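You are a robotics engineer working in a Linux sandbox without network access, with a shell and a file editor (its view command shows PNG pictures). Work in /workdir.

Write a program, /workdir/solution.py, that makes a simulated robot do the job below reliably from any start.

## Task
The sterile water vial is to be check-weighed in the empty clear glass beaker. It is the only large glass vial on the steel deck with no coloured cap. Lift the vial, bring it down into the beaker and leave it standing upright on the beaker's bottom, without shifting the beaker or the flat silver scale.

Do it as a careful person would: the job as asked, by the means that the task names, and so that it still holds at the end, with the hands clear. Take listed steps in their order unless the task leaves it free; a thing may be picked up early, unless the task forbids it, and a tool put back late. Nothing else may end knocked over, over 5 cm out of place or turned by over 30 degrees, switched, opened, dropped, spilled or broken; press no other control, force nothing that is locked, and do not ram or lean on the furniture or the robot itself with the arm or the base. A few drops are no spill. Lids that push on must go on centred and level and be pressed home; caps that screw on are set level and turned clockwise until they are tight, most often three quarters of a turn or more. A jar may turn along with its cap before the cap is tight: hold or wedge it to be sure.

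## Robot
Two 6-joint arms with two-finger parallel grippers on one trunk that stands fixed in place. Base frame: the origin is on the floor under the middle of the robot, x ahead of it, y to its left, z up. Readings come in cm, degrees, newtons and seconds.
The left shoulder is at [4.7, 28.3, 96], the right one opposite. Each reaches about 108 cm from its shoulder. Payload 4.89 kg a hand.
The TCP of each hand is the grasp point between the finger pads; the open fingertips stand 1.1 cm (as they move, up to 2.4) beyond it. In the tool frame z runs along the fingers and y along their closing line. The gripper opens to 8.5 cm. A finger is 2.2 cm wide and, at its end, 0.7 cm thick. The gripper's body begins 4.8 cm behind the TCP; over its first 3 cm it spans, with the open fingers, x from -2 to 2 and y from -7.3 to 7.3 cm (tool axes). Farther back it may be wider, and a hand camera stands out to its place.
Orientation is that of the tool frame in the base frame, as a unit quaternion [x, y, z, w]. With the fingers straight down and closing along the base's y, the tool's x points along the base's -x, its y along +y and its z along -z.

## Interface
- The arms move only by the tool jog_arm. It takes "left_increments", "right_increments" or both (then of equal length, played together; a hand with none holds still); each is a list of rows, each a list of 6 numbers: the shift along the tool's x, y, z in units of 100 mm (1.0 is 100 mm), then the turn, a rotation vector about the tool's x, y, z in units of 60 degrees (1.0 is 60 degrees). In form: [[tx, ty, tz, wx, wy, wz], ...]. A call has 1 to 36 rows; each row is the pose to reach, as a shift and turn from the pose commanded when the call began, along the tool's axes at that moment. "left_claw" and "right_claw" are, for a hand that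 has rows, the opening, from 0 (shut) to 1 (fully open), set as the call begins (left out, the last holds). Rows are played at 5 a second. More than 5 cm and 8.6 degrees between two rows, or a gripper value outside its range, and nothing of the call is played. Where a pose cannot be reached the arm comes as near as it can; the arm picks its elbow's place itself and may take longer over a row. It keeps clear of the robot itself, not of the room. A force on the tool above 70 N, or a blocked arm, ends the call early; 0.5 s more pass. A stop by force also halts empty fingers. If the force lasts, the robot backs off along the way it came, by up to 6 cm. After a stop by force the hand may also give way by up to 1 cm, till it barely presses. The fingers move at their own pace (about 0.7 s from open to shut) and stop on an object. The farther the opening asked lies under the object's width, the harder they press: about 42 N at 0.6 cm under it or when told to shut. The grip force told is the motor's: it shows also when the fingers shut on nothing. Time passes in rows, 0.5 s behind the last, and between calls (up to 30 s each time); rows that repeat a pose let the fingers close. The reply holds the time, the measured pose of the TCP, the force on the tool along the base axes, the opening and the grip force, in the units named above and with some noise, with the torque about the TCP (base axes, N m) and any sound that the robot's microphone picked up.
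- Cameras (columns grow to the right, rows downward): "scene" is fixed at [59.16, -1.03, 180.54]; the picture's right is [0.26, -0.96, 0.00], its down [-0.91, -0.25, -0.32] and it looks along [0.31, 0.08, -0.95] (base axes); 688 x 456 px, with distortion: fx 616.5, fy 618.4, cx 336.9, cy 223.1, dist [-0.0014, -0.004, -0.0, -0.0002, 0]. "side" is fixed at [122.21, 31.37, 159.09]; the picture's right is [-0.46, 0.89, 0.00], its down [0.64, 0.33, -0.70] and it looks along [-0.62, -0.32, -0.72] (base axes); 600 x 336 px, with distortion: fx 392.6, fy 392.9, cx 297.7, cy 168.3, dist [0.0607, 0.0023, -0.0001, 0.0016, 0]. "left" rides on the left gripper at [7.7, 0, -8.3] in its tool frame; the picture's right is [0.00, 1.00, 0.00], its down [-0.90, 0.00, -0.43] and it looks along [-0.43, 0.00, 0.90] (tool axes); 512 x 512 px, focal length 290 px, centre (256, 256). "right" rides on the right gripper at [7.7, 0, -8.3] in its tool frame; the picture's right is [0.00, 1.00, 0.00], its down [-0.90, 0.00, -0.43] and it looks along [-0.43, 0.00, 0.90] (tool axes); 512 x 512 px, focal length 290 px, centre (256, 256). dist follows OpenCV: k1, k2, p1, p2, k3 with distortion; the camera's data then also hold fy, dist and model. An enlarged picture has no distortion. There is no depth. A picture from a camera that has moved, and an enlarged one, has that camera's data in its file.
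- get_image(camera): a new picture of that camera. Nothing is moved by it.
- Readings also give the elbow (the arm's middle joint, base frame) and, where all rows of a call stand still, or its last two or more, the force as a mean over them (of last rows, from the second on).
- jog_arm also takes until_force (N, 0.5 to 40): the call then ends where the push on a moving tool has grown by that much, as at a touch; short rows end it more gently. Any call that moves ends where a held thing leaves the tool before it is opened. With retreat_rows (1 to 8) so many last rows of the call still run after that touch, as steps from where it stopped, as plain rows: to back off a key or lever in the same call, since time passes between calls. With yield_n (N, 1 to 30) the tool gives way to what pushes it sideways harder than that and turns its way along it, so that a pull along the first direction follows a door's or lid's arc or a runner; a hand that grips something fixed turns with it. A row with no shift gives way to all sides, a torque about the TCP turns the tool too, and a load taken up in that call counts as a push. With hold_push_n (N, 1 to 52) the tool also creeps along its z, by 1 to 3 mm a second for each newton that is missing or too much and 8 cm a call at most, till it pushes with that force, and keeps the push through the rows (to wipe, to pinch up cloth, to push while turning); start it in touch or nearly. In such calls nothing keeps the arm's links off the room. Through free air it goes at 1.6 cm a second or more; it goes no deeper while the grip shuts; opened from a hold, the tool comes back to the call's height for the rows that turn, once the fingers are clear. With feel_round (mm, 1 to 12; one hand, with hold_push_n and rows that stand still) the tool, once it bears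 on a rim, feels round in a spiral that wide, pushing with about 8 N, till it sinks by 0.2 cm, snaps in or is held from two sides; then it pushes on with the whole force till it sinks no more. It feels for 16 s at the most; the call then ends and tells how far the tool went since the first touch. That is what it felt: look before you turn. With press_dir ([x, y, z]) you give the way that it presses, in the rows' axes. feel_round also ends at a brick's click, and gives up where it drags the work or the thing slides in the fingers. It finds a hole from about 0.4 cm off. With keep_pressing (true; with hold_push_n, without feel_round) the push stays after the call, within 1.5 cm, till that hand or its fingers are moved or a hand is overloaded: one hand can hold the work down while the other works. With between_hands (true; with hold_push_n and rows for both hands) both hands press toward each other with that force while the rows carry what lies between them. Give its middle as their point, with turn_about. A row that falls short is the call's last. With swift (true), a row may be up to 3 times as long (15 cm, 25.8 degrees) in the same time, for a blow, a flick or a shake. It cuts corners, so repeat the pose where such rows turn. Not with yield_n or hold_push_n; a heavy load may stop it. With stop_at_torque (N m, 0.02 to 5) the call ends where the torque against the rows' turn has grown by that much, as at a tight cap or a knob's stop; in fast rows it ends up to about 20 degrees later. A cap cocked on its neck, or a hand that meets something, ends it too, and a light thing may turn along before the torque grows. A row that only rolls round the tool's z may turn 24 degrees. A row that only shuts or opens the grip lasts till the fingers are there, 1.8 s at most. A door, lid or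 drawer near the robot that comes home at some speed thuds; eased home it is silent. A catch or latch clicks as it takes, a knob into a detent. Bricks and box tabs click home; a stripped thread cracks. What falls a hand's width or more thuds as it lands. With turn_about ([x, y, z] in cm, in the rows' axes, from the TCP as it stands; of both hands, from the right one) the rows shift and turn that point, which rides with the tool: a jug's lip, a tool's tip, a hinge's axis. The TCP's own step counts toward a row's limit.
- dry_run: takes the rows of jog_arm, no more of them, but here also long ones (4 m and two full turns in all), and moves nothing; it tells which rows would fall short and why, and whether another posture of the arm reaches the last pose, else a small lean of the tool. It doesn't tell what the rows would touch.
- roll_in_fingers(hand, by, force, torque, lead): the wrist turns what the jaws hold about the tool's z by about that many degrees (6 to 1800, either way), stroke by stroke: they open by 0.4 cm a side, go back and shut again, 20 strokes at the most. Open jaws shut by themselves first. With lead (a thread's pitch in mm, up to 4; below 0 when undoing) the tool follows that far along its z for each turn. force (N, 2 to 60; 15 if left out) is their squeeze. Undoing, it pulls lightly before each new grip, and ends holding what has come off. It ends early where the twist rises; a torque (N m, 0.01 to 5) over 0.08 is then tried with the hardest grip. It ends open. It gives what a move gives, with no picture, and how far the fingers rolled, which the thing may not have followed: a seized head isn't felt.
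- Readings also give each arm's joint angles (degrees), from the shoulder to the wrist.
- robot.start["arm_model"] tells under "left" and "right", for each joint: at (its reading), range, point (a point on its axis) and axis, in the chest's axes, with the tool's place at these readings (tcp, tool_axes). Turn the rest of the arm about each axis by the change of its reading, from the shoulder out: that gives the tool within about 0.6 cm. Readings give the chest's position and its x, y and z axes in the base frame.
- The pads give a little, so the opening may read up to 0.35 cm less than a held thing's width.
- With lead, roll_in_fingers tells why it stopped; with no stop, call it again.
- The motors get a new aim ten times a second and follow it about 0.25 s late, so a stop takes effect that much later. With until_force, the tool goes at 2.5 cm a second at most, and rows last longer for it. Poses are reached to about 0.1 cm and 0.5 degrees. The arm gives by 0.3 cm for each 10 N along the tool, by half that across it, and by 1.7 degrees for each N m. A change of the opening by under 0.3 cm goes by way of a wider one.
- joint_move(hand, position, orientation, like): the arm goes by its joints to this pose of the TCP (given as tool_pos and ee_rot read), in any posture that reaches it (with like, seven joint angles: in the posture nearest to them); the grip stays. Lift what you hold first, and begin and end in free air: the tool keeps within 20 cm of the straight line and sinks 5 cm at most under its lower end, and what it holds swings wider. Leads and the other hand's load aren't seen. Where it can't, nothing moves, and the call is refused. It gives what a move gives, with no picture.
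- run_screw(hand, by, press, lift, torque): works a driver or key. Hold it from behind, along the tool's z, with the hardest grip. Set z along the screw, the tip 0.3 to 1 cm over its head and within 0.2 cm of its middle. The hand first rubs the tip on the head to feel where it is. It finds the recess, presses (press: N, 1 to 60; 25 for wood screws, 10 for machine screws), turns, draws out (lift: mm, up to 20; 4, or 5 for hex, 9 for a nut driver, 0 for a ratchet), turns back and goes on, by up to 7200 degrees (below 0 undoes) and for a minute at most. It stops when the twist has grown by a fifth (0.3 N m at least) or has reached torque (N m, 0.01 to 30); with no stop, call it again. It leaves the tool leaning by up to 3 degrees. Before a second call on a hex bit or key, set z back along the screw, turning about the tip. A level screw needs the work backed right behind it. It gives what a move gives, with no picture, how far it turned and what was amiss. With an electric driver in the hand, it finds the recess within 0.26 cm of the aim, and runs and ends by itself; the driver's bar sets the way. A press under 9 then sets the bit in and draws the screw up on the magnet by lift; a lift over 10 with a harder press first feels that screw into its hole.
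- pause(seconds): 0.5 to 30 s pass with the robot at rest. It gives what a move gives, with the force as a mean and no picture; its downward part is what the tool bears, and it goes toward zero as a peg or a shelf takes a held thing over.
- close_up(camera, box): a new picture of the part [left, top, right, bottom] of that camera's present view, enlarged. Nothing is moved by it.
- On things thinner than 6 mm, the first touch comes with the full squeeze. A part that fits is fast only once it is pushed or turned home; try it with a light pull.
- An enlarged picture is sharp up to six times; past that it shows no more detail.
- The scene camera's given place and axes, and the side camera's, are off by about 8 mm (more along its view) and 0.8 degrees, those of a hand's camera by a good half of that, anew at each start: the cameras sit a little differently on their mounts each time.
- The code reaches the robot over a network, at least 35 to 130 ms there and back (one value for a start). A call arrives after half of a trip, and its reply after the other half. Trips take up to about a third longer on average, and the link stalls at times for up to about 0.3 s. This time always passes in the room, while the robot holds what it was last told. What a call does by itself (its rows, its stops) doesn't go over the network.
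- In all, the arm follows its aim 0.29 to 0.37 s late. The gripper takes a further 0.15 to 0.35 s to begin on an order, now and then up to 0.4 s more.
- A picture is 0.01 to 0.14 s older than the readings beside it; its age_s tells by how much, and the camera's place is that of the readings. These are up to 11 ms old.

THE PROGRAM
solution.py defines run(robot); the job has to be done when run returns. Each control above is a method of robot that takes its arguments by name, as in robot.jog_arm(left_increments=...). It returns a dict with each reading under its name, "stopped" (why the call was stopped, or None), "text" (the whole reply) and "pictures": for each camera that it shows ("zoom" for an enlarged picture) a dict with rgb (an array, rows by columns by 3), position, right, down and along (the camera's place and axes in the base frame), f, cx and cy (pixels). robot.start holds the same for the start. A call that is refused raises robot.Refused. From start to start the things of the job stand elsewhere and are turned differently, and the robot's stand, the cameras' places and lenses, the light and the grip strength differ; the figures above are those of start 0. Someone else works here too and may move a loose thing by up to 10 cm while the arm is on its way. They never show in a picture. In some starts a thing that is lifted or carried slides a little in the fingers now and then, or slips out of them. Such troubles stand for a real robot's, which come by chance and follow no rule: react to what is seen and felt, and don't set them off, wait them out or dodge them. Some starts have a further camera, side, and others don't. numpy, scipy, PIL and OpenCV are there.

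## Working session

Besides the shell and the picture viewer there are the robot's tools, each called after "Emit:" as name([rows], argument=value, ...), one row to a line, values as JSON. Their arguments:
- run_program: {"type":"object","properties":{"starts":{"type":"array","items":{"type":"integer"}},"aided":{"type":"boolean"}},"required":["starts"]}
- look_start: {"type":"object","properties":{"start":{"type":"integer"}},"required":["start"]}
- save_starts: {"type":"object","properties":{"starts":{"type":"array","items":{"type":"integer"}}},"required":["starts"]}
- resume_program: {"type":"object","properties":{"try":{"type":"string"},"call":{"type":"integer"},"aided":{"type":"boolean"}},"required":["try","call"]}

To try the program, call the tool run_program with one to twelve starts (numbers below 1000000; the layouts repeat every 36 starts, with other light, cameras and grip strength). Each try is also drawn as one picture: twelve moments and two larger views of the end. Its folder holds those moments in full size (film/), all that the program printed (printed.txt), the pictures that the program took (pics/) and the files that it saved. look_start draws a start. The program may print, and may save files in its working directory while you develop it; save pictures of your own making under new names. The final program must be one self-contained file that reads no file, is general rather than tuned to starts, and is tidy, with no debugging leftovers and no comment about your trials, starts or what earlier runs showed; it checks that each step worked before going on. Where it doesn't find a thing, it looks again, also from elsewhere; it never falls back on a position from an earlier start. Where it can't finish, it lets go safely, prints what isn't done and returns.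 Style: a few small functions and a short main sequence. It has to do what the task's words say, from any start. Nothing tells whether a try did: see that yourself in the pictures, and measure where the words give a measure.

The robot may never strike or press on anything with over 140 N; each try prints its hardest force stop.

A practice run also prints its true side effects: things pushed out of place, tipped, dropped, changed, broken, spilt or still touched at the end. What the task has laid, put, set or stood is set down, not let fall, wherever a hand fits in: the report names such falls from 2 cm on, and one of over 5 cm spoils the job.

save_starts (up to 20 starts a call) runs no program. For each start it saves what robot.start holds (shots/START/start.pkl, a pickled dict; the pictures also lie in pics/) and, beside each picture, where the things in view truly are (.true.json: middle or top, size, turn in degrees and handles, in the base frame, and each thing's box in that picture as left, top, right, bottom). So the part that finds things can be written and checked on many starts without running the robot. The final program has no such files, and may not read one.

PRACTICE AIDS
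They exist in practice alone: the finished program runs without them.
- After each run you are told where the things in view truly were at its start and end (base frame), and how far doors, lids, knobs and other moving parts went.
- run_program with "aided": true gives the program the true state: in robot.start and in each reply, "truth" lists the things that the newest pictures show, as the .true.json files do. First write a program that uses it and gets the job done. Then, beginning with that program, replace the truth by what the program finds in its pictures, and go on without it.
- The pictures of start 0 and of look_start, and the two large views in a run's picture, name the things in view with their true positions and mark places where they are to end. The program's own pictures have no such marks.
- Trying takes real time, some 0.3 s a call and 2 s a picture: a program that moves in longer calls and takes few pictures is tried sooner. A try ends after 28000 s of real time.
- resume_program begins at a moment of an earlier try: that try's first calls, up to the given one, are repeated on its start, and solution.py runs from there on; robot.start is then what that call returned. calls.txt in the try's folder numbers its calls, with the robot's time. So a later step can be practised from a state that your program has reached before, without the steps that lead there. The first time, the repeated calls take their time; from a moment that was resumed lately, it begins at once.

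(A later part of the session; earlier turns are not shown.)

View /workdir/v/scene0.png

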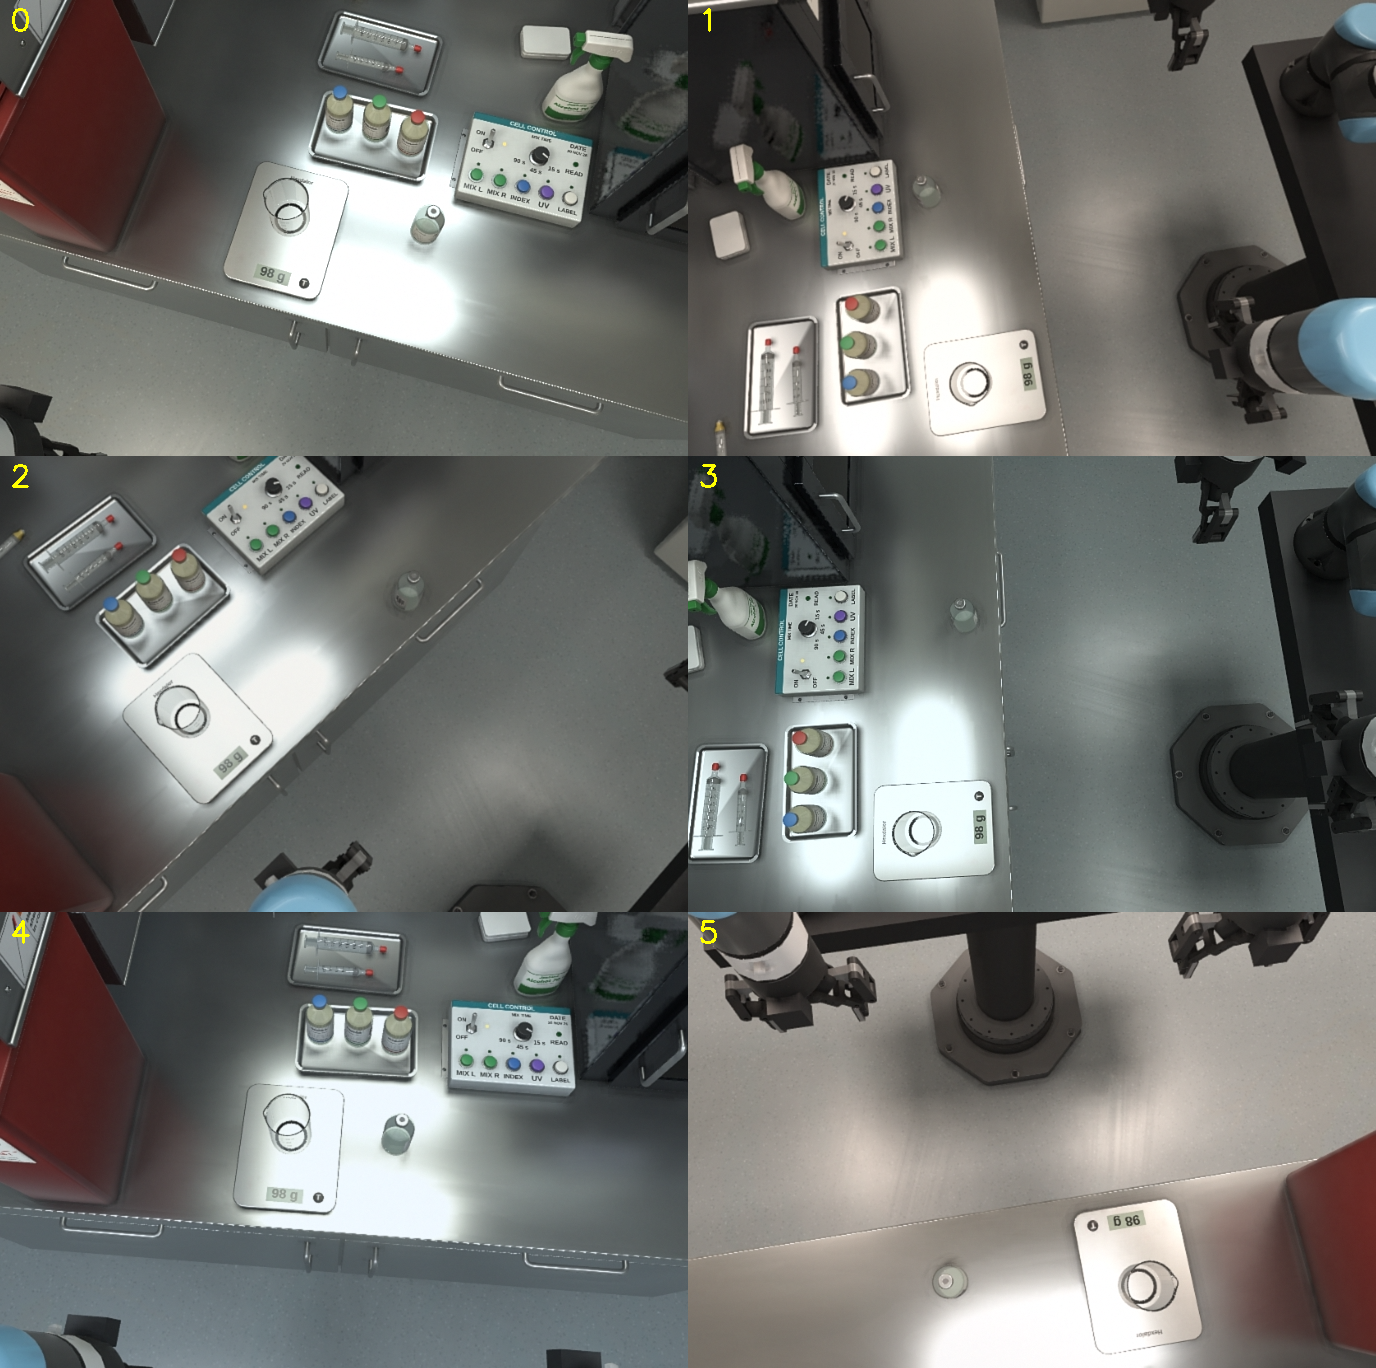

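View /workdir/v/scene1.png

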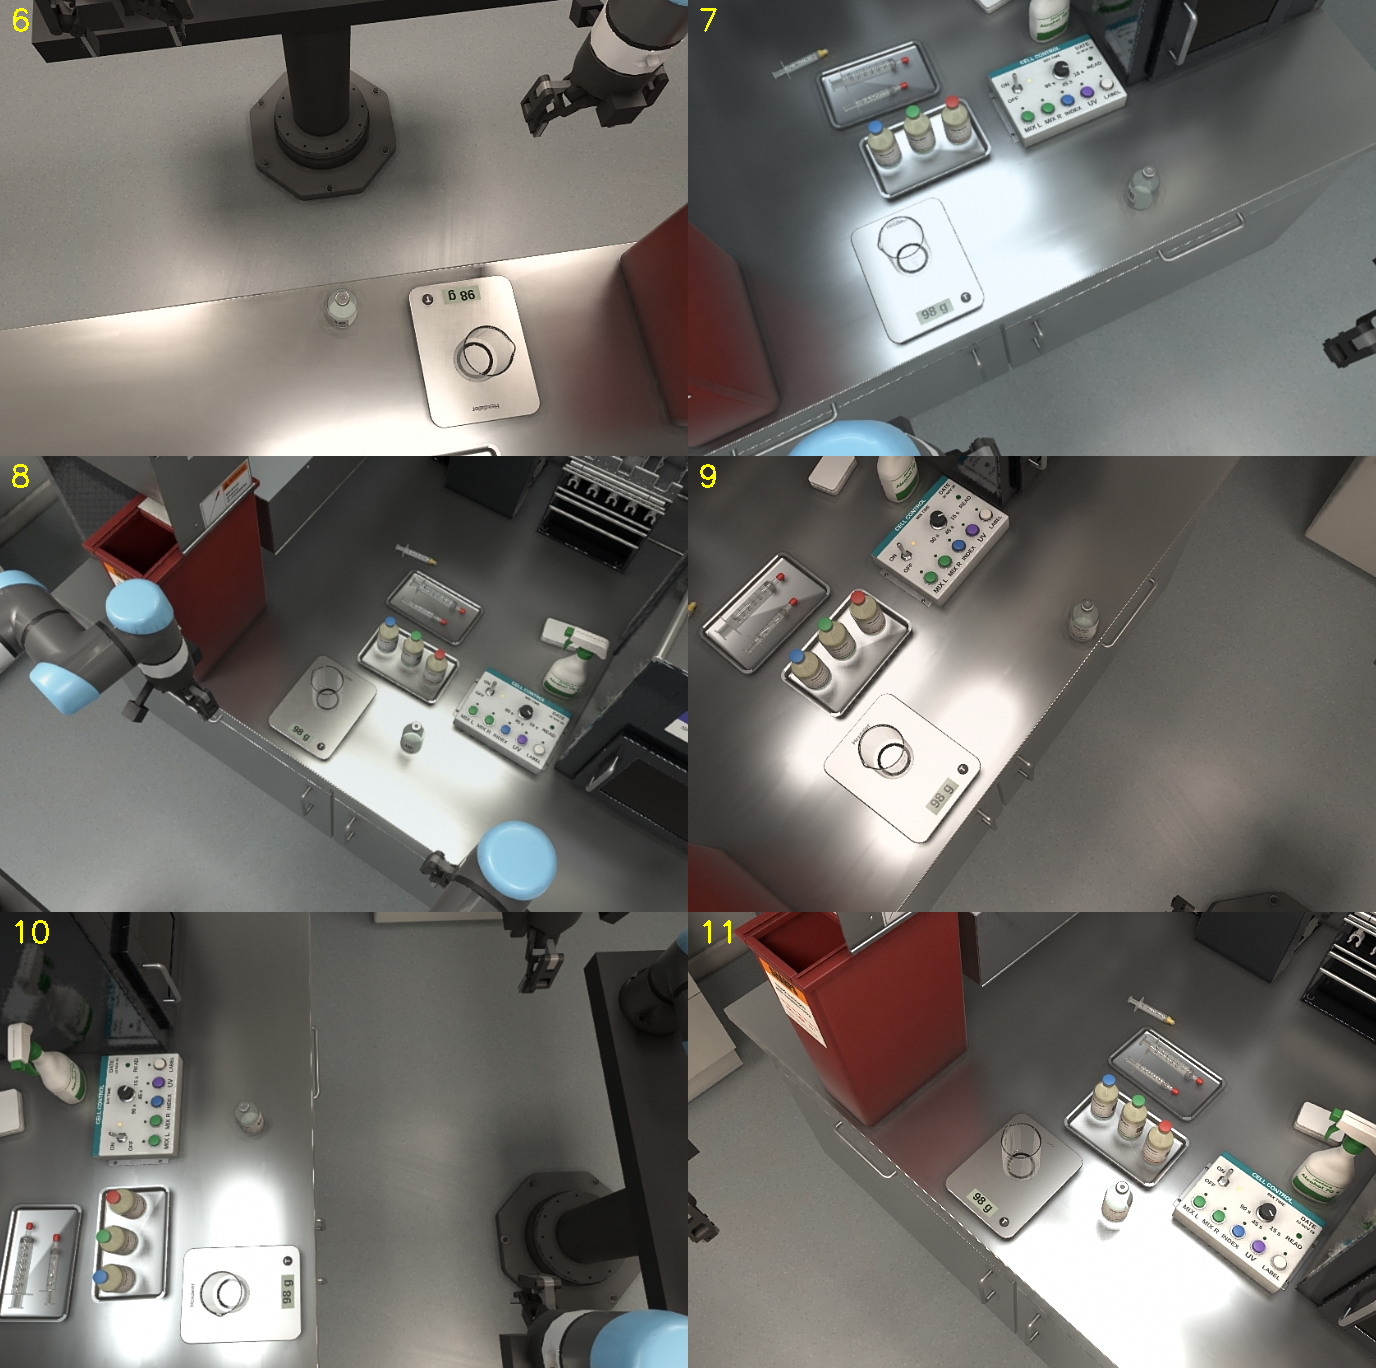

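View /workdir/v/scene2.png

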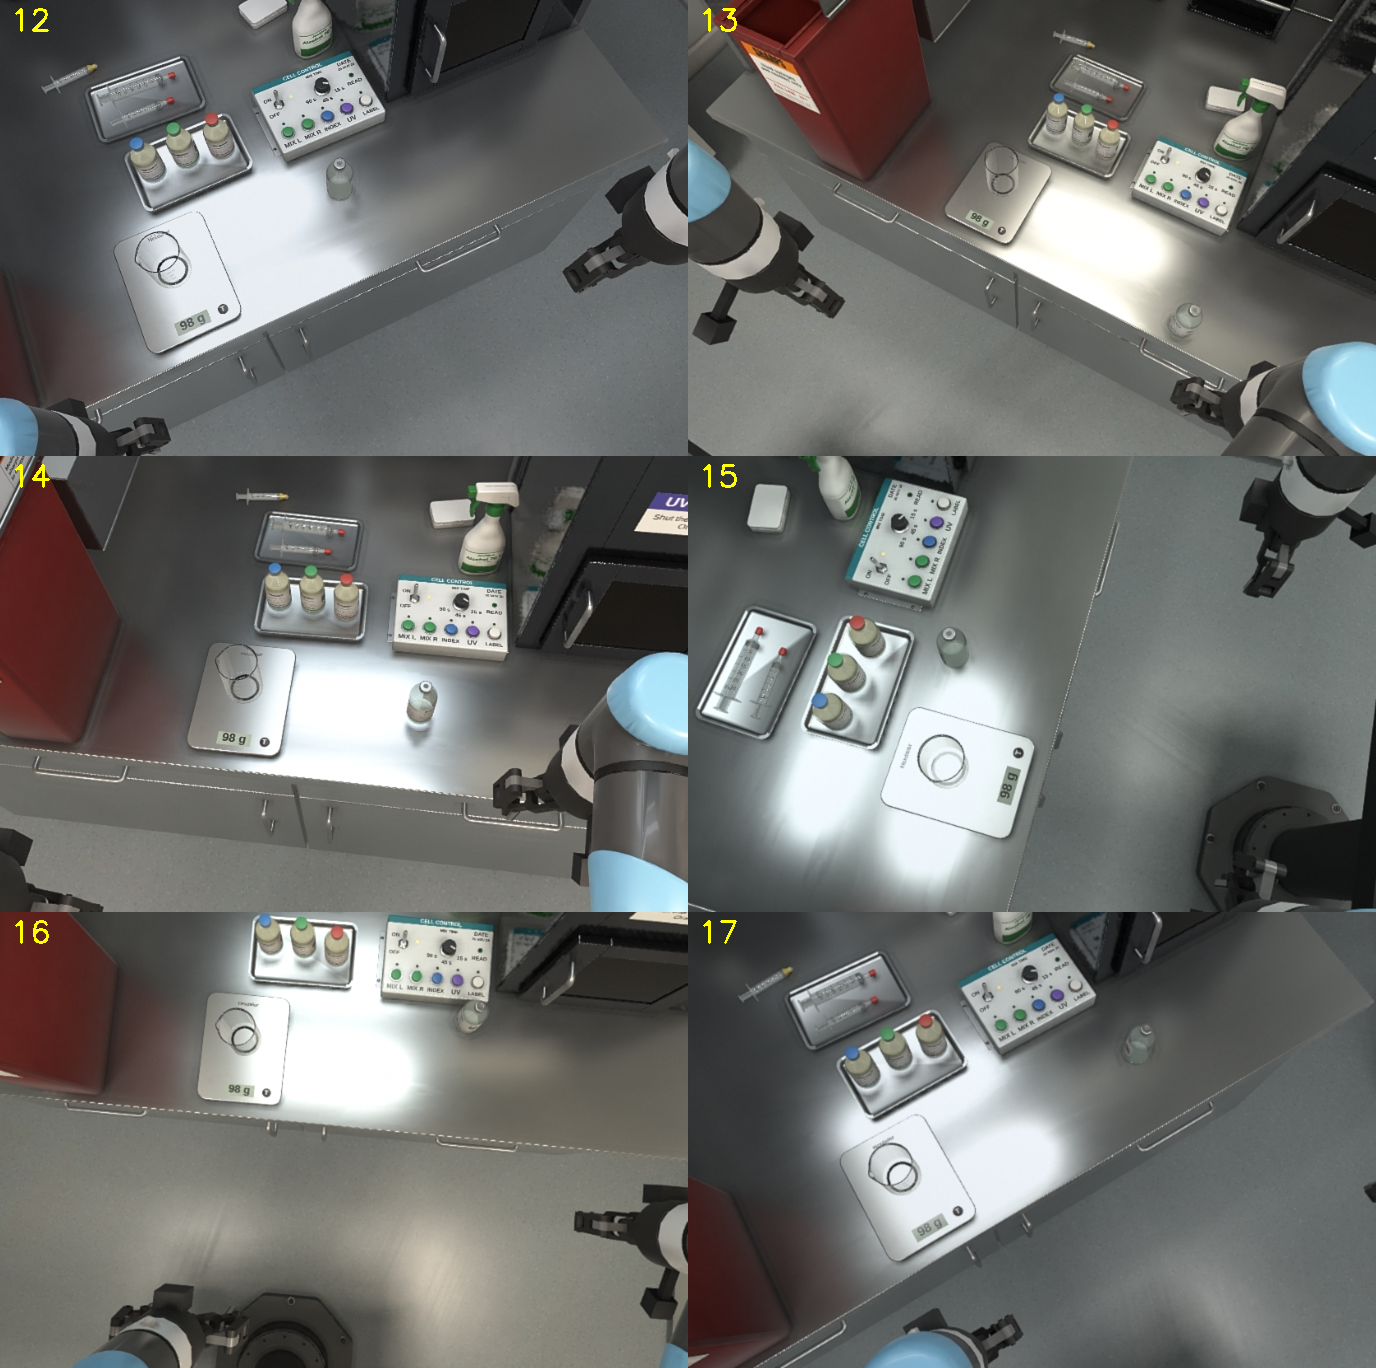

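```bash
cd /workdir; cat > kin.py <<'E'
import pickle, numpy as np
from scipy.spatial.transform import Rotation as Rot
from scipy.optimize import least_squares
M=pickle.load(open('shots/0/start.pkl','rb'))['arm_model']
def fk(h,q,pts=False):
    m=M[h]; R=np.eye(3); t=np.zeros(3); P=[]
    for a,p,ax,qq in zip(m['at'],m['point'],m['axis'],q):
        p=np.array(p); P.append(R@p+t+[0,0,96])
        r=Rot.from_rotvec(np.radians(qq-a)*np.array(ax)).as_matrix()
        t=R@(p-r@p)+t; R=R@r
    o=(R@np.array(m['tcp'])+t+[0,0,96], R@np.array(m['tool_axes']).T)
    return o+(np.array(P),) if pts else o
def tool(head,tilt,roll=0):
    return (Rot.from_euler('z',head,degrees=True)*Rot.from_euler('y',180-tilt,degrees=True)*Rot.from_euler('z',roll,degrees=True)).as_matrix()
def ik(h,p,R):
    m=M[h]; idx=[0,1,3,4,5,6]; rg=np.array(m['range'])[idx]
    def f(x):
        q=np.zeros(7); q[idx]=x; pp,RR=fk(h,q)
        return np.r_[pp-p,30*Rot.from_matrix(RR@R.T).as_rotvec()]
    s=least_squares(f,np.array(m['at'])[idx],bounds=rg.T)
    return s.x,np.linalg.norm(s.fun)
if __name__=='__main__':
    np.set_printoptions(precision=1,suppress=True)
    for h,b in (('right',(6,-42)),('left',(6,42))):
      for p in [(95.8,15,92),(95.8,15,102),(90.8,15,92),(90.8,15,102),(101,-8.4,89),(99,-35,89)]:
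        print(h,p)
        for tilt in (0,20,30,40,45,50,55,60,70):
            hd=np.degrees(np.arctan2(p[1]-b[1],p[0]-b[0]))
            q,e=ik(h,np.array(p),tool(hd,tilt))
            print('   ',tilt,round(hd),q,round(e,2))
E
python3 kin.py
```

```text
right (95.8, 15, 92)
    0 32 [23.9 78.3  2.  94.5 87.9 -8.2] 12.18
    20 32 [ 23.9  80.2   2.  108.3  86.1  -7.7] 5.99
    30 32 [ 23.9  81.6   2.  116.4  85.2  -7.2] 3.19
    40 32 [ 23.8  83.5   2.  125.8  84.4  -6.5] 0.74
    45 32 [ 23.8  80.6  10.6 135.9  83.9  -6.1] 0.0
    50 32 [ 23.6  77.4  20.4 147.5  83.3  -5.7] 0.0
    55 32 [ 23.5  76.6  25.3 156.6  82.7  -5.1] 0.0
    60 32 [ 23.4  77.   27.9 164.6  82.2  -4.5] 0.0
    70 32 [ 23.2  80.2  28.2 178.1  81.3  -3.2] 0.0
right (95.8, 15, 102)
    0 32 [23.7 72.5  2.  91.1 87.5 -8.3] 14.0
    20 32 [ 23.7  74.2   2.  104.3  85.7  -7.7] 7.66
    30 32 [ 23.7  75.4   2.  111.9  84.9  -7.2] 4.74
    40 32 [ 23.7  77.    2.  120.6  84.1  -6.5] 2.09
    45 32 [ 23.7  78.    2.  125.4  83.7  -6.1] 0.9
    50 32 [ 23.6  76.5   7.7 133.8  83.3  -5.7] 0.0
    55 32 [ 23.5  72.4  19.1 146.3  82.7  -5.1] 0.0
    60 32 [ 23.4  71.5  24.4 155.6  82.2  -4.5] 0.0
    70 32 [ 23.2  72.9  28.3 171.   81.3  -3.2] 0.0
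right (90.8, 15, 92)
    0 34 [25.4 77.4  2.  90.1 88.4 -8.3] 8.97
    20 34 [ 25.4  79.1   2.  103.8  86.7  -7.9] 2.59
    30 34 [ 25.4  75.9  11.7 117.3  85.7  -7.4] 0.0
    40 34 [ 25.   68.1  33.2 141.   84.3  -6.8] 0.0
    45 34 [ 24.8  67.   38.6 150.2  83.6  -6.4] 0.0
    50 34 [ 24.7  66.7  42.4 158.8  83.   -6. ] 0.0
    55 34 [ 24.5  67.1  45.  166.8  82.3  -5.4] 0.0
    60 34 [ 24.4  68.1  46.6 174.4  81.8  -4.8] 0.0
    70 34 [ 24.2  71.5  46.8 188.   80.9  -3.4] 0.0
right (90.8, 15, 102)
    0 34 [25.2 71.4  2.  86.6 88.1 -8.5] 10.9
    20 34 [25.2 72.8  2.  99.6 86.3 -7.9] 4.4
    30 34 [ 25.2  74.    2.  107.2  85.4  -7.5] 1.35
    40 34 [ 25.   65.5  23.7 128.9  84.3  -6.8] 0.0
    45 34 [ 24.8  62.9  32.  139.5  83.6  -6.4] 0.0
    50 34 [ 24.7  61.6  37.6 148.9  83.   -6. ] 0.0
    55 34 [ 24.5  61.2  41.7 157.5  82.3  -5.4] 0.0
    60 34 [ 24.4  61.5  44.4 165.6  81.8  -4.8] 0.0
    70 34 [ 24.2  63.8  46.8 180.4  80.9  -3.4] 0.0
right (101, -8.4, 89)
    0 19 [11.  78.9  2.  89.8 88.7 -8.3] 7.46
    20 19 [ 11.   80.7   2.  103.7  86.9  -7.9] 1.07
    30 19 [ 10.8  70.6  26.8 127.2  85.7  -7.5] 0.0
    40 19 [ 10.4  66.7  40.6 147.   84.2  -7. ] 0.0
    45 19 [ 10.3  66.1  44.9 155.7  83.5  -6.5] 0.0
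    50 19 [ 10.1  66.3  48.  163.9  82.8  -6.1] 0.0
    55 19 [  9.9  67.   50.  171.7  82.2  -5.5] 0.0
    60 19 [  9.8  68.3  51.2 179.1  81.6  -4.9] 0.0
    70 19 [  9.6  72.   50.7 192.5  80.7  -3.4] 0.0
right (99, -35, 89)
    0 4 [-4.2 77.4  2.  81.6 89.7 -8.5] 1.8
    20 4 [ -4.8  59.1  44.9 123.7  86.9  -8.5] 0.0
    30 4 [ -5.2  55.7  56.7 142.   85.3  -8.3] 0.0
    40 4 [ -5.6  54.8  64.7 159.1  83.6  -7.6] 0.0
    45 4 [ -5.8  55.1  67.6 167.3  82.9  -7.2] 0.0
    50 4 [ -6.   55.9  69.8 175.2  82.1  -6.7] 0.0
    55 4 [ -6.2  57.1  71.3 182.9  81.4  -6.1] 0.0
    60 4 [ -6.4  58.7  72.1 190.4  80.8  -5.4] 0.0
    70 4 [ -6.6  62.8  71.7 204.2  79.7  -3.8] 0.0
left (95.8, 15, 92)
    0 -17 [ 8.2 75.5  2.  80.8 89.5 -8.5] 2.67
    20 -17 [  7.7  58.9  40.8 119.5  86.9  -8.5] 0.0
    30 -17 [  7.3  54.8  53.8 138.3  85.3  -8.2] 0.0
    40 -17 [  6.9  53.4  62.6 155.6  83.7  -7.6] 0.0
    45 -17 [  6.7  53.5  65.8 163.9  82.9  -7.2] 0.0
    50 -17 [  6.5  54.1  68.3 171.9  82.2  -6.6] 0.0
    55 -17 [  6.3  55.1  70.  179.7  81.5  -6. ] 0.0
    60 -17 [  6.1  56.5  71.1 187.2  80.8  -5.4] 0.0
    70 -17 [  5.9  60.5  71.2 201.3  79.8  -3.8] 0.0
left (95.8, 15, 102)
    0 -17 [ 8.  69.1  2.  77.1 89.2 -8.7] 4.83
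    20 -17 [  7.7  57.7  28.5 105.9  86.9  -8.5] 0.0
    30 -17 [  7.3  50.9  46.2 126.7  85.3  -8.2] 0.0
    40 -17 [  6.9  47.9  57.4 144.9  83.7  -7.6] 0.0
    45 -17 [  6.7  47.3  61.6 153.4  82.9  -7.2] 0.0
    50 -17 [  6.5  47.3  64.9 161.8  82.2  -6.6] 0.0
    55 -17 [  6.3  47.8  67.6 169.9  81.5  -6. ] 0.0
    60 -17 [  6.1  48.8  69.5 177.8  80.8  -5.4] 0.0
    70 -17 [  5.9  51.8  71.2 192.7  79.8  -3.8] 0.0
left (90.8, 15, 92)
    0 -18 [ 9.  66.2 19.2 85.5 90.  -8.7] 0.0
    20 -18 [  8.1  50.4  56.9 127.1  86.8  -9. ] 0.0
    30 -18 [  7.6  47.8  67.2 144.6  85.   -8.7] 0.0
    40 -18 [  7.1  47.2  74.6 161.4  83.3  -8.1] 0.0
    45 -18 [  6.9  47.6  77.4 169.6  82.4  -7.6] 0.0
    50 -18 [  6.7  48.5  79.6 177.6  81.6  -7.1] 0.0
    55 -18 [  6.5  49.8  81.2 185.5  80.9  -6.5] 0.0
    60 -18 [  6.3  51.4  82.2 193.1  80.2  -5.7] 0.0
    70 -18 [  6.   55.7  82.2 207.5  79.   -4. ] 0.0
left (90.8, 15, 102)
    0 -18 [ 8.8 67.9  2.  71.7 89.8 -8.8] 1.45
    20 -18 [  8.1  47.1  48.1 114.9  86.8  -9. ] 0.0
    30 -18 [  7.6  42.8  60.6 133.1  85.   -8.7] 0.0
    40 -18 [  7.1  40.9  69.9 150.3  83.3  -8.1] 0.0
    45 -18 [  6.9  40.7  73.5 158.7  82.4  -7.6] 0.0
    50 -18 [  6.7  41.   76.5 167.   81.6  -7.1] 0.0
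    55 -18 [  6.5  41.8  78.9 175.1  80.9  -6.5] 0.0
    60 -18 [  6.3  42.9  80.6 183.   80.2  -5.7] 0.0
    70 -18 [  6.   46.3  82.2 198.2  79.   -4. ] 0.0
left (101, -8.4, 89)
    0 -28 [19.5 80.3  2.  96.9 87.8 -8.2] 12.7
    20 -28 [ 19.4  82.4   2.  111.   86.   -7.6] 6.63
    30 -28 [ 19.4  83.9   2.  119.2  85.2  -7.1] 3.93
    40 -28 [ 19.4  85.8   2.  128.7  84.3  -6.5] 1.6
    45 -28 [ 19.3  87.    2.  134.1  83.9  -6.1] 0.63
    50 -28 [ 19.3  85.6   7.8 143.1  83.4  -5.6] 0.0
    55 -28 [ 19.2  83.2  16.  153.9  82.8  -5.1] 0.0
    60 -28 [ 19.   83.3  19.2 162.2  82.3  -4.5] 0.0
    70 -28 [ 18.9  87.   18.2 175.   81.5  -3.1] 0.0
left (99, -35, 89)
    0 -40 [ 31.1  82.9   2.  109.2  86.   -7.7] 23.33
    20 -40 [ 30.9  85.    2.  122.4  84.4  -7. ] 18.0
    30 -40 [ 30.9  86.4   2.  129.7  83.6  -6.5] 15.77
    40 -40 [ 30.8  87.9   2.  137.5  82.9  -5.9] 13.97
    45 -40 [ 30.8  88.8   2.  141.6  82.6  -5.5] 13.26
    50 -40 [ 30.7  89.7   2.  145.8  82.3  -5.2] 12.69
    55 -40 [ 30.7  90.6   2.  150.2  82.   -4.8] 12.28
    60 -40 [ 30.6  91.6   2.  154.6  81.7  -4.3] 12.04
    70 -40 [ 30.5  93.5   2.  163.5  81.2  -3.4] 12.09
```

```bash
cd /workdir; cat > solution.py <<'E'
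import numpy as np, pickle
from scipy.spatial.transform import Rotation as Rot
def tool(head,tilt,roll=0):
    return Rot.from_euler('z',head,degrees=True)*Rot.from_euler('y',180-tilt,degrees=True)*Rot.from_euler('z',roll,degrees=True)
class Arm:
    def __init__(s,robot,hand):
        s.robot,s.hand,s.r=robot,hand,robot.start
    @property
    def pos(s): return np.array(s.r[s.hand+'_tool_pos'])
    @property
    def rot(s): return Rot.from_quat(s.r[s.hand+'_ee_rot'])
    def go(s,p,R=None,claw=None,step=4.0,hold=1,**kw):
        R=s.rot if R is None else R
        d=s.rot.inv().apply(np.array(p)-s.pos); w=(s.rot.inv()*R).as_rotvec(degrees=True)
        n=int(max(1,np.ceil(np.linalg.norm(d)/step),np.ceil(np.linalg.norm(w)/8)))
        rows=[list(np.r_[d/10,w/60]*min(1,k/n)) for k in range(1,n+1+hold)]
        a={s.hand+'_increments':rows}
        if claw is not None: a[s.hand+'_claw']=claw
        s.r=s.robot.jog_arm(**a,**kw)
        print('go',np.round(p,2),'->',{k[len(s.hand)+1:]:v for k,v in s.r.items() if k.startswith(s.hand)},s.r['stopped'],s.r['time_s'],list(s.r['pictures']))
def proj(c,P):
    d=np.array(P)-c['position']; z=d@c['along']
    return np.array([c['cx']+c['f']*(d@c['right'])/z,c['cy']+c.get('fy',c['f'])*(d@c['down'])/z])
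def run(robot):
    T={t['name']:t for t in robot.start['truth']} if isinstance(robot.start['truth'],list) else print(robot.start['truth'])
    v=np.array(T['sterile water vial']['centre']); b=np.array(T['lab beaker']['centre'])-[0,.2,0]
    sc=robot.start['pictures']['scene']
    for P in (v,b):
        u=proj(sc,P); r=robot.close_up(camera='scene',box=[int(u[0]-57),int(u[1]-38),int(u[0]+57),int(u[1]+38)])
        print(r['text'],{k:(x if k!='rgb' else x.shape) for k,x in r['pictures']['zoom'].items()})
    a=Arm(robot,'right')
    def hd(P): return np.degrees(np.arctan2(P[1]+42,P[0]-6))
    def fw(P): h=np.radians(hd(P)); return np.array([np.cos(h),np.sin(h),0])
    a.go(np.r_[b[:2],102]-14*fw(b),tool(hd(b),20)); print(a.r['text']); robot.get_image(camera='right')
    a.go(np.r_[v[:2],100]-12*fw(v),tool(hd(v),25)); robot.get_image(camera='right')
    R=tool(hd(v),55); g=np.r_[v[:2],88.3]; z=R.apply([0,0,1])
    a.go(g-7*z,R); robot.get_image(camera='right')
    a.go(g-0.5*z,R,step=2); robot.get_image(camera='right')
    a.go(a.pos,R,claw=0.4,hold=0); robot.get_image(camera='right')
    a.go(a.pos,R,claw=0,hold=0); robot.get_image(camera='right')
    print(robot.pause(seconds=1)['text'])
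    a.go(g-0.5*z+[0,0,13.5],R,step=2); robot.get_image(camera='right')
    print(robot.pause(seconds=1)['text'])
    R=tool(hd(b),55); z=R.apply([0,0,1]); g=np.r_[b[:2],102]-0.5*z
    a.go(g-10*fw(b),R,step=3); robot.get_image(camera='right')
    a.go(g,R,step=2); robot.get_image(camera='right')
    a.go(g-[0,0,5],R,step=1); robot.get_image(camera='right')
    a.go(g-[0,0,10],R,step=1); robot.get_image(camera='right')
    a.go(g-[0,0,12.5],R,step=.15,until_force=2); print(a.r['text']); robot.get_image(camera='right')
    u=proj(robot.start['pictures']['side'],b+[0,0,4]); r=robot.close_up(camera='side',box=[int(u[0]-57),int(u[1]-38),int(u[0]+57),int(u[1]+38)])
    print(robot.pause(seconds=1)['text'])
    a.go(a.pos,R,claw=0.45,hold=0); robot.get_image(camera='right')
    a.go(a.pos-6*z+[0,0,4],R,step=2); robot.get_image(camera='right')
E
```

```text
(no output)
```

Emit:
run_program(starts=[0], aided=true)

```text
start 0: the program ran to its end; ended at 37 s after 34 calls; force stops 0; side effects: none; picture: runs/002_start0/film.png
truly, at the start (base frame, cm): sterile water vial middle [95.1, -7.9, 83.3], turned -21.0 degrees; lab beaker middle [90.8, 15.2, 84.5], turned -90.0 degrees
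truly, at the end (base frame, cm): sterile water vial middle [90.7, 14.9, 85.5], turned -8.0 degrees; lab beaker middle [90.8, 15.2, 84.5], turned -90.0 degrees; bench scale tare button middle [80.4, 9.5, 79.9], slid to -0.0 (shut 0.0, open 0.2); bench scale middle [89.0, 15.0, 78.9], turned -90.0 degrees; flip cap middle [111.3, 11.8, 89.3], turned -89.0 degrees; flip cap middle [111.4, 5.0, 89.3], turned -111.0 degrees; flip cap middle [110.3, -1.8, 89.3], turned -96.0 degrees; large vancomycin vial middle [111.3, 11.8, 83.7], turned -89.0 degrees; large ampicillin vial middle [111.4, 5.0, 83.7], turned -111.0 degrees; large meropenem vial middle [110.3, -1.8, 83.7], turned -96.0 degrees; steel vial tray middle [110.0, 5.0, 78.9], turned -89.0 degrees; left mixer button middle [106.1, -14.1, 82.2], slid to -0.0 (shut 0.0, open 0.4); sharps bin middle [90.8, 49.9, 99.0], turned -90.0 degrees; right mixer button middle [106.1, -18.2, 82.2], slid to -0.0 (shut 0.0, open 0.4); cell power switch middle [113.3, -15.0, 83.8], turned to 22.0 degrees (shut -22.0, open 22.0); plunger of the small tray syringe middle [124.5, 11.7, 79.2], slid to -0.0 (shut 0.0, open 5.9)
truly, parts that move: bench scale tare button slides from 0 (shut) to 2 (open) mm: -0 at the start, -0 to -0 on the way, -0 at the end; left mixer button slides from 0 (shut) to 4 (open) mm: -0 at the start, -0 to -0 on the way, -0 at the end; right mixer button slides from 0 (shut) to 4 (open) mm: -0 at the start, -0 to -0 on the way, -0 at the end; carousel index button slides from 0 (shut) to 4 (open) mm: -0 at the start, -0 to -0 on the way, -0 at the end; cell power switch turns from -22 (shut) to 22 (open) degrees: 22 at the start, 22 to 22 on the way, 22 at the end; ultraviolet start button slides from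 0 (shut) to 4 (open) mm: -0 at the start, -0 to -0 on the way, -0 at the end; label print button slides from 0 (shut) to 4 (open) mm: -0 at the start, -0 to -0 on the way, -0 at the end; mix time dial turns from -60 (shut) to 60 (open) degrees: -60 at the start, -60 to -60 on the way, -60 at the end
s on the row's line, as far along as the tool got 30.8 []
time_s: 30.8
left_tool_pos: [50.43, 24.41, 116.88]
left_ee_rot: [0.0, 1.0, 0.0, 0.0]
left_wrist_force: [-0.3, 0.3, -0.1]
left_ft_torque: [-0.01, 0.0, -0.03]
left_grip_width: 8.52
left_grip_force: 0.0
left_joint angles: [5.3, -4.4, 0.0, 90.4, 86.0, 90.0, 5.3]
left_elbow: [2.76, 41.63, 138.59]
right_tool_pos: [90.45, 14.76, 91.02]
right_ee_rot: [-0.259, 0.848, 0.136, 0.441]
right_wrist_force: [0.1, 0.4, 0.2]
right_ft_torque: [0.07, -0.08, -0.01]
right_grip_width: 2.04
right_grip_force: 41.9
right_joint angles: [24.5, 67.1, 0.0, 46.6, 168.3, 82.1, -5.5]
right_elbow: [41.67, -25.51, 112.45]
right joints allow a turn about the tool's z of: [180.0, -170.0]
chest position: [-0.01, -0.01, 96.0]
chest axes: [[1.0, 0.0, 0.0], [0.0, 1.0, 0.0], [0.0, 0.0, 1.0]]
stopped in row 12 (right hand): the force on the tool changed by as much as was asked; the commanded pose now lies on the row's line, as far along as the tool got
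time_s: 32.7
left_tool_pos: [50.43, 24.41, 116.88]
left_ee_rot: [0.0, 1.0, 0.0, 0.0]
left_wrist_force: [0.0, -0.5, 0.9]
left_mean force: [-0.02, 0.09, 0.38]
left_ft_torque: [0.0, 0.01, 0.05]
left_grip_width: 8.52
left_grip_force: 0.0
left_joint angles: [5.3, -4.4, 0.0, 90.4, 86.0, 90.0, 5.3]
left_elbow: [2.76, 41.63, 138.59]
right_tool_pos: [90.45, 14.76, 91.02]
right_ee_rot: [-0.259, 0.849, 0.136, 0.441]
right_wrist_force: [0.7, 0.6, 0.1]
right_mean force: [0.37, 0.34, 0.25]
right_ft_torque: [0.01, -0.09, -0.01]
right_grip_width: 2.04
right_grip_force: 41.9
right_joint angles: [24.5, 67.1, 0.0, 46.6, 168.2, 82.1, -5.5]
right_elbow: [41.67, -25.51, 112.45]
chest position: [-0.01, -0.01, 96.0]
chest axes: [[1.0, 0.0, 0.0], [0.0, 1.0, 0.0], [0.0, 0.0, 1.0]]
go [90.45 14.76 91.02] -> {'tool_pos': [90.45, 14.76, 91.02], 'ee_rot': [-0.259, 0.849, 0.136, 0.441], 'wrist_force': [-0.2, -0.2, -0.6], 'ft_torque': [0.0, 0.01, 0.01], 'grip_width': 3.79, 'grip_force': 0.0, 'joint angles': [24.5, 67.1, 0.0, 46.6, 168.2, 82.1, -5.5], 'elbow': [41.67, -25.51, 112.45], "joints allow a turn about the tool's z of": [180.0, -170.0]} None 34.4 []
go [86.37 12.02 98.46] -> {'tool_pos': [86.28, 12.16, 98.49], 'ee_rot': [-0.257, 0.849, 0.13, 0.443], 'wrist_force': [0.1, -0.7, 0.7], 'ft_torque': [0.0, 0.02, 0.03], 'grip_width': 3.81, 'grip_force': 0.0, 'joint angles': [24.2, 54.3, 0.0, 60.7, 169.7, 82.6, -5.7], 'elbow': [37.25, -27.22, 120.93], "joints allow a turn about the tool's z of": [180.0, -170.0]} None 36.5 []
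```

View /workdir/runs/002_start0/film.png

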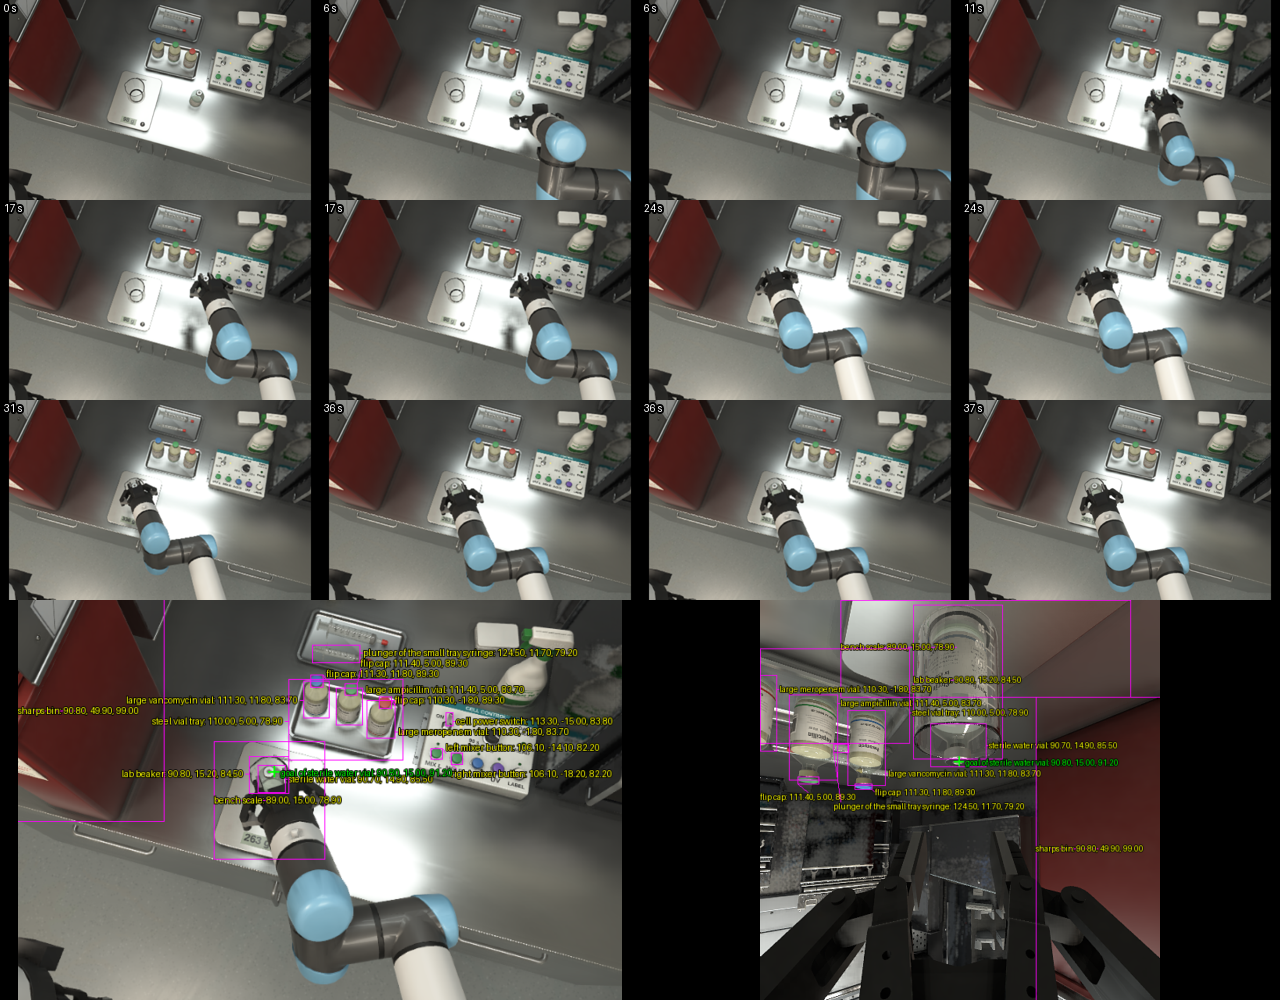

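```bash
cd /workdir; ls runs runs/002_start0 runs/002_start0/*/; grep -v '^left' runs/002_start0/printed.txt | cut -c1-420 | grep -E '^go|mean|zoom|position.*along|stopped'; cat runs/002_start0/calls.txt | cut -c1-150
```

```text
runs:
002_start0

runs/002_start0:
calls.txt
film
film.png
pics
printed.txt
solution.py

runs/002_start0/film/:
00_0s.png
01_6s.png
02_6s.png
03_11s.png
04_17s.png
05_17s.png
06_24s.png
07_24s.png
08_31s.png
09_36s.png
10_36s.png
11_37s.png

runs/002_start0/pics/:
000_left.json
000_left.png
000_right.json
000_right.png
000_scene.json
000_scene.png
000_side.json
000_side.png
001_zoom.json
001_zoom.png
002_zoom.json
002_zoom.png
004_right.json
004_right.png
007_right.json
007_right.png
009_right.json
009_right.png
011_right.json
011_right.png
014_right.json
014_right.png
016_right.json
016_right.png
020_right.json
020_right.png
023_right.json
023_right.png
026_right.json
026_right.png
028_right.json
028_right.png
030_right.json
030_right.png
033_right.json
033_right.png
034_zoom.json
034_zoom.png
037_right.json
037_right.png
040_right.json
040_right.png
5.97 times; it has an f, cx and cy of its own {'position': array([ 59.16,  -1.03, 180.54]), 'right': array([ 0.2633, -0.9647,  0.    ]), 'down': array([-0.9142, -0.2496, -0.3193]), 'along': array([ 0.308 ,  0.0841, -0.9477]), 'f': 3680.6, 'cx': -230.1, 'cy': 232.4, 'age_s': 0.08, 'rgb': (452, 688, 3)}
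5.97 times; it has an f, cx and cy of its own {'position': array([ 59.16,  -1.03, 180.54]), 'right': array([ 0.2633, -0.9647,  0.    ]), 'down': array([-0.9142, -0.2496, -0.3193]), 'along': array([ 0.308 ,  0.0841, -0.9477]), 'f': 3680.6, 'cx': 606.1, 'cy': 309.9, 'age_s': 0.056, 'rgb': (452, 688, 3)}
go [ 79.18   7.19 102.  ] -> {'tool_pos': [79.12, 7.14, 102.04], 'ee_rot': [-0.288, 0.942, 0.048, 0.165], 'wrist_force': [0.1, -1.1, -0.3], 'ft_torque': [-0.02, 0.0, 0.01], 'grip_width': 8.51, 'grip_force': 0.0, 'joint angles': [24.3, 45.6, 0.0, 50.7, 115.9, 87.0, -9.1], 'elbow': [33.32, -28.83, 125.65], "joints allow a turn about the tool's z of": [180.0, -160.0]} None 3.2 []
go [ 83.89 -12.19 100.  ] -> {'tool_pos': [83.88, -12.27, 99.97], 'ee_rot': [-0.179, 0.96, 0.042, 0.212], 'wrist_force': [0.4, 0.7, 0.3], 'ft_torque': [0.02, -0.03, 0.0], 'grip_width': 8.51, 'grip_force': 0.0, 'joint angles': [10.2, 37.0, 0.0, 71.2, 132.7, 85.2, -9.8], 'elbow': [31.03, -36.87, 129.72], "joints allow a turn about the tool's z of": [180.0, -160.0]} None 5.5 []
go [89.74 -9.95 92.32] -> {'tool_pos': [89.83, -9.92, 92.2], 'ee_rot': [-0.16, 0.872, 0.084, 0.455], 'wrist_force': [-0.4, 0.9, -0.7], 'ft_torque': [-0.02, 0.01, -0.04], 'grip_width': 8.51, 'grip_force': 0.0, 'joint angles': [9.9, 50.5, 0.0, 79.5, 184.6, 81.1, -6.2], 'elbow': [38.43, -35.64, 123.12], "joints allow a turn about the tool's z of": [180.0, -160.0]} None 7.4 []
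go [94.72 -8.05 88.59] -> {'tool_pos': [94.66, -8.01, 88.56], 'ee_rot': [-0.16, 0.872, 0.084, 0.455], 'wrist_force': [0.1, 1.5, -0.5], 'ft_torque': [0.0, -0.01, 0.02], 'grip_width': 8.51, 'grip_force': 0.0, 'joint angles': [10.7, 59.5, 0.0, 67.1, 181.3, 81.7, -5.7], 'elbow': [41.77, -34.4, 117.62], "joints allow a turn about the tool's z of": [180.0, -170.0]} None 9.3 []
go [94.66 -8.01 88.56] -> {'tool_pos': [94.65, -8.01, 88.55], 'ee_rot': [-0.16, 0.872, 0.084, 0.456], 'wrist_force': [-0.2, 0.0, 0.4], 'ft_torque': [0.01, -0.02, 0.02], 'grip_width': 3.42, 'grip_force': 0.1, 'joint angles': [10.7, 59.5, 0.0, 67.1, 181.3, 81.7, -5.7], 'elbow': [41.77, -34.4, 117.62], "joints allow a turn about the tool's z of": [180.0, -170.0]} None 11.1 []
go [94.65 -8.01 88.55] -> {'tool_pos': [94.66, -8.03, 88.79], 'ee_rot': [-0.16, 0.872, 0.084, 0.454], 'wrist_force': [-1.6, 0.2, 3.1], 'ft_torque': [0.04, -0.13, -0.01], 'grip_width': 2.04, 'grip_force': 42.2, 'joint angles': [10.7, 59.3, 0.0, 67.0, 180.9, 81.8, -5.8], 'elbow': [41.7, -34.3, 117.63], "joints allow a turn about the tool's z of": [180.0, -160.0]} None 12.9 []
right_mean force: [0.03, 0.18, 3.59]
go [ 94.72  -8.05 102.09] -> {'tool_pos': [94.85, -7.97, 101.85], 'ee_rot': [-0.164, 0.874, 0.082, 0.451], 'wrist_force': [-0.5, 0.1, -1.1], 'ft_torque': [0.03, 0.03, 0.0], 'grip_width': 2.04, 'grip_force': 41.9, 'joint angles': [10.7, 49.7, 0.0, 63.8, 167.7, 81.7, -6.3], 'elbow': [37.68, -35.06, 123.53], "joints allow a turn about the tool's z of": [180.0, -160.0]} None 17.1 []
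right_mean force: [0.28, 0.24, -1.67]
go [ 82.16   9.19 102.29] -> {'tool_pos': [82.12, 9.29, 102.35], 'ee_rot': [-0.259, 0.849, 0.136, 0.44], 'wrist_force': [0.3, 0.6, -0.8], 'ft_torque': [0.0, -0.01, 0.02], 'grip_width': 2.04, 'grip_force': 41.7, 'joint angles': [23.2, 45.0, 0.0, 72.2, 171.7, 81.1, -6.2], 'elbow': [33.21, -29.53, 126.2], "joints allow a turn about the tool's z of": [180.0, -160.0]} None 21.4 []
go [ 90.46  14.77 102.29] -> {'tool_pos': [90.41, 14.62, 102.28], 'ee_rot': [-0.259, 0.847, 0.135, 0.444], 'wrist_force': [-0.5, 0.8, -1.6], 'ft_torque': [-0.01, 0.02, 0.01], 'grip_width': 2.04, 'grip_force': 41.8, 'joint angles': [24.4, 60.0, 0.0, 43.8, 158.7, 82.1, -5.6], 'elbow': [39.17, -26.2, 116.99], "joints allow a turn about the tool's z of": [180.0, -170.0]} None 23.5 []
go [90.46 14.77 97.29] -> {'tool_pos': [90.52, 14.79, 97.27], 'ee_rot': [-0.259, 0.847, 0.135, 0.444], 'wrist_force': [-0.1, 0.6, -1.4], 'ft_torque': [0.01, -0.01, 0.01], 'grip_width': 2.04, 'grip_force': 42.2, 'joint angles': [24.5, 63.0, 0.0, 45.4, 163.3, 82.2, -5.5], 'elbow': [40.36, -25.51, 115.42], "joints allow a turn about the tool's z of": [180.0, -170.0]} None 25.6 []
go [90.46 14.77 92.29] -> {'tool_pos': [90.47, 14.78, 92.25], 'ee_rot': [-0.256, 0.85, 0.134, 0.44], 'wrist_force': [0.7, -0.1, -1.2], 'ft_torque': [-0.01, -0.04, -0.03], 'grip_width': 2.04, 'grip_force': 41.9, 'joint angles': [24.6, 66.2, 0.0, 46.4, 167.0, 82.6, -5.1], 'elbow': [40.84, -25.2, 113.33], "joints allow a turn about the tool's z of": [180.0, -170.0]} None 27.7 []
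go [90.46 14.77 89.79] -> {'tool_pos': [90.45, 14.76, 91.02], 'ee_rot': [-0.259, 0.848, 0.136, 0.441], 'wrist_force': [0.1, 0.4, 0.2], 'ft_torque': [0.07, -0.08, -0.01], 'grip_width': 2.04, 'grip_force': 41.9, 'joint angles': [24.5, 67.1, 0.0, 46.6, 168.3, 82.1, -5.5], 'elbow': [41.67, -25.51, 112.45], "joints allow a turn about the tool's z of": [180.0, -170.0]} stopped in row 12 (right hand): the force on the tool 
stopped in row 12 (right hand): the force on the tool changed by as much as was asked; the commanded pose now lies on the row's line, as far along as the tool got
right_mean force: [0.37, 0.34, 0.25]
go [90.45 14.76 91.02] -> {'tool_pos': [90.45, 14.76, 91.02], 'ee_rot': [-0.259, 0.849, 0.136, 0.441], 'wrist_force': [-0.2, -0.2, -0.6], 'ft_torque': [0.0, 0.01, 0.01], 'grip_width': 3.79, 'grip_force': 0.0, 'joint angles': [24.5, 67.1, 0.0, 46.6, 168.2, 82.1, -5.5], 'elbow': [41.67, -25.51, 112.45], "joints allow a turn about the tool's z of": [180.0, -170.0]} None 34.4 []
go [86.37 12.02 98.46] -> {'tool_pos': [86.28, 12.16, 98.49], 'ee_rot': [-0.257, 0.849, 0.13, 0.443], 'wrist_force': [0.1, -0.7, 0.7], 'ft_torque': [0.0, 0.02, 0.03], 'grip_width': 3.81, 'grip_force': 0.0, 'joint angles': [24.2, 54.3, 0.0, 60.7, 169.7, 82.6, -5.7], 'elbow': [37.25, -27.22, 120.93], "joints allow a turn about the tool's z of": [180.0, -170.0]} None 36.5 []
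1 0.1 s close_up
2 0.2 s close_up
3 3.2 s jog_arm
4 3.3 s get_image
5 5.5 s jog_arm
6 5.6 s get_image
7 7.4 s jog_arm
8 7.5 s get_image
9 9.3 s jog_arm
10 9.4 s get_image
11 11.1 s jog_arm
12 11.2 s get_image
13 12.9 s jog_arm
14 13.0 s get_image
15 14.7 s pause
16 17.1 s jog_arm
17 17.2 s get_image
18 18.8 s pause
19 21.4 s jog_arm
20 21.5 s get_image
21 23.5 s jog_arm
22 23.6 s get_image
23 25.6 s jog_arm
24 25.7 s get_image
25 27.7 s jog_arm
26 27.8 s get_image
27 30.8 s jog_arm
28 30.9 s get_image
29 31.1 s close_up
30 32.7 s pause
31 34.4 s jog_arm
32 34.5 s get_image
33 36.5 s jog_arm
34 36.6 s get_image
```

```bash
cd /workdir; cat > mont.py <<'E'
import sys, cv2, numpy as np
def mont(ims,out,cols=3,size=512,labels=None):
    g=[]
    for i,im in enumerate(ims):
        s=size/max(im.shape[:2]); im=cv2.resize(im,None,fx=s,fy=s,interpolation=cv2.INTER_AREA if s<1 else cv2.INTER_CUBIC)
        if im.ndim==2: im=np.dstack([im]*3)
        c=np.zeros((size,size,3),np.uint8); c[:im.shape[0],:im.shape[1]]=im[:size,:size]
        if labels: cv2.putText(c,labels[i],(5,16),0,.5,(0,255,255),1,cv2.LINE_AA)
        g.append(c)
    while len(g)%cols: g.append(np.zeros_like(g[0]))
    cv2.imwrite(out,np.vstack([np.hstack(g[i:i+cols]) for i in range(0,len(g),cols)]))
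if __name__=='__main__':
    out,cols,size=sys.argv[1],int(sys.argv[2]),int(sys.argv[3]); fs=sys.argv[4:]
    ims=[cv2.imread(f) for f in fs]
    ims=[im[::-1,::-1] if ('right' in f or 'left' in f) else im for im,f in zip(ims,fs)]
    mont(ims,out,cols,size,[f.replace('runs/','').replace('pics/','') for f in fs])
E
cd runs/002_start0/pics; python3 ../../../mont.py /workdir/v/a.png 3 512 001_zoom.png 002_zoom.png 004_right.png 007_right.png 009_right.png 011_right.png 016_right.png 020_right.png 023_right.png;  python3 ../../../mont.py /workdir/v/b.png 3 512 026_right.png 028_right.png 033_right.png 034_zoom.png 037_right.png 040_right.png
```

```text
(no output)
```

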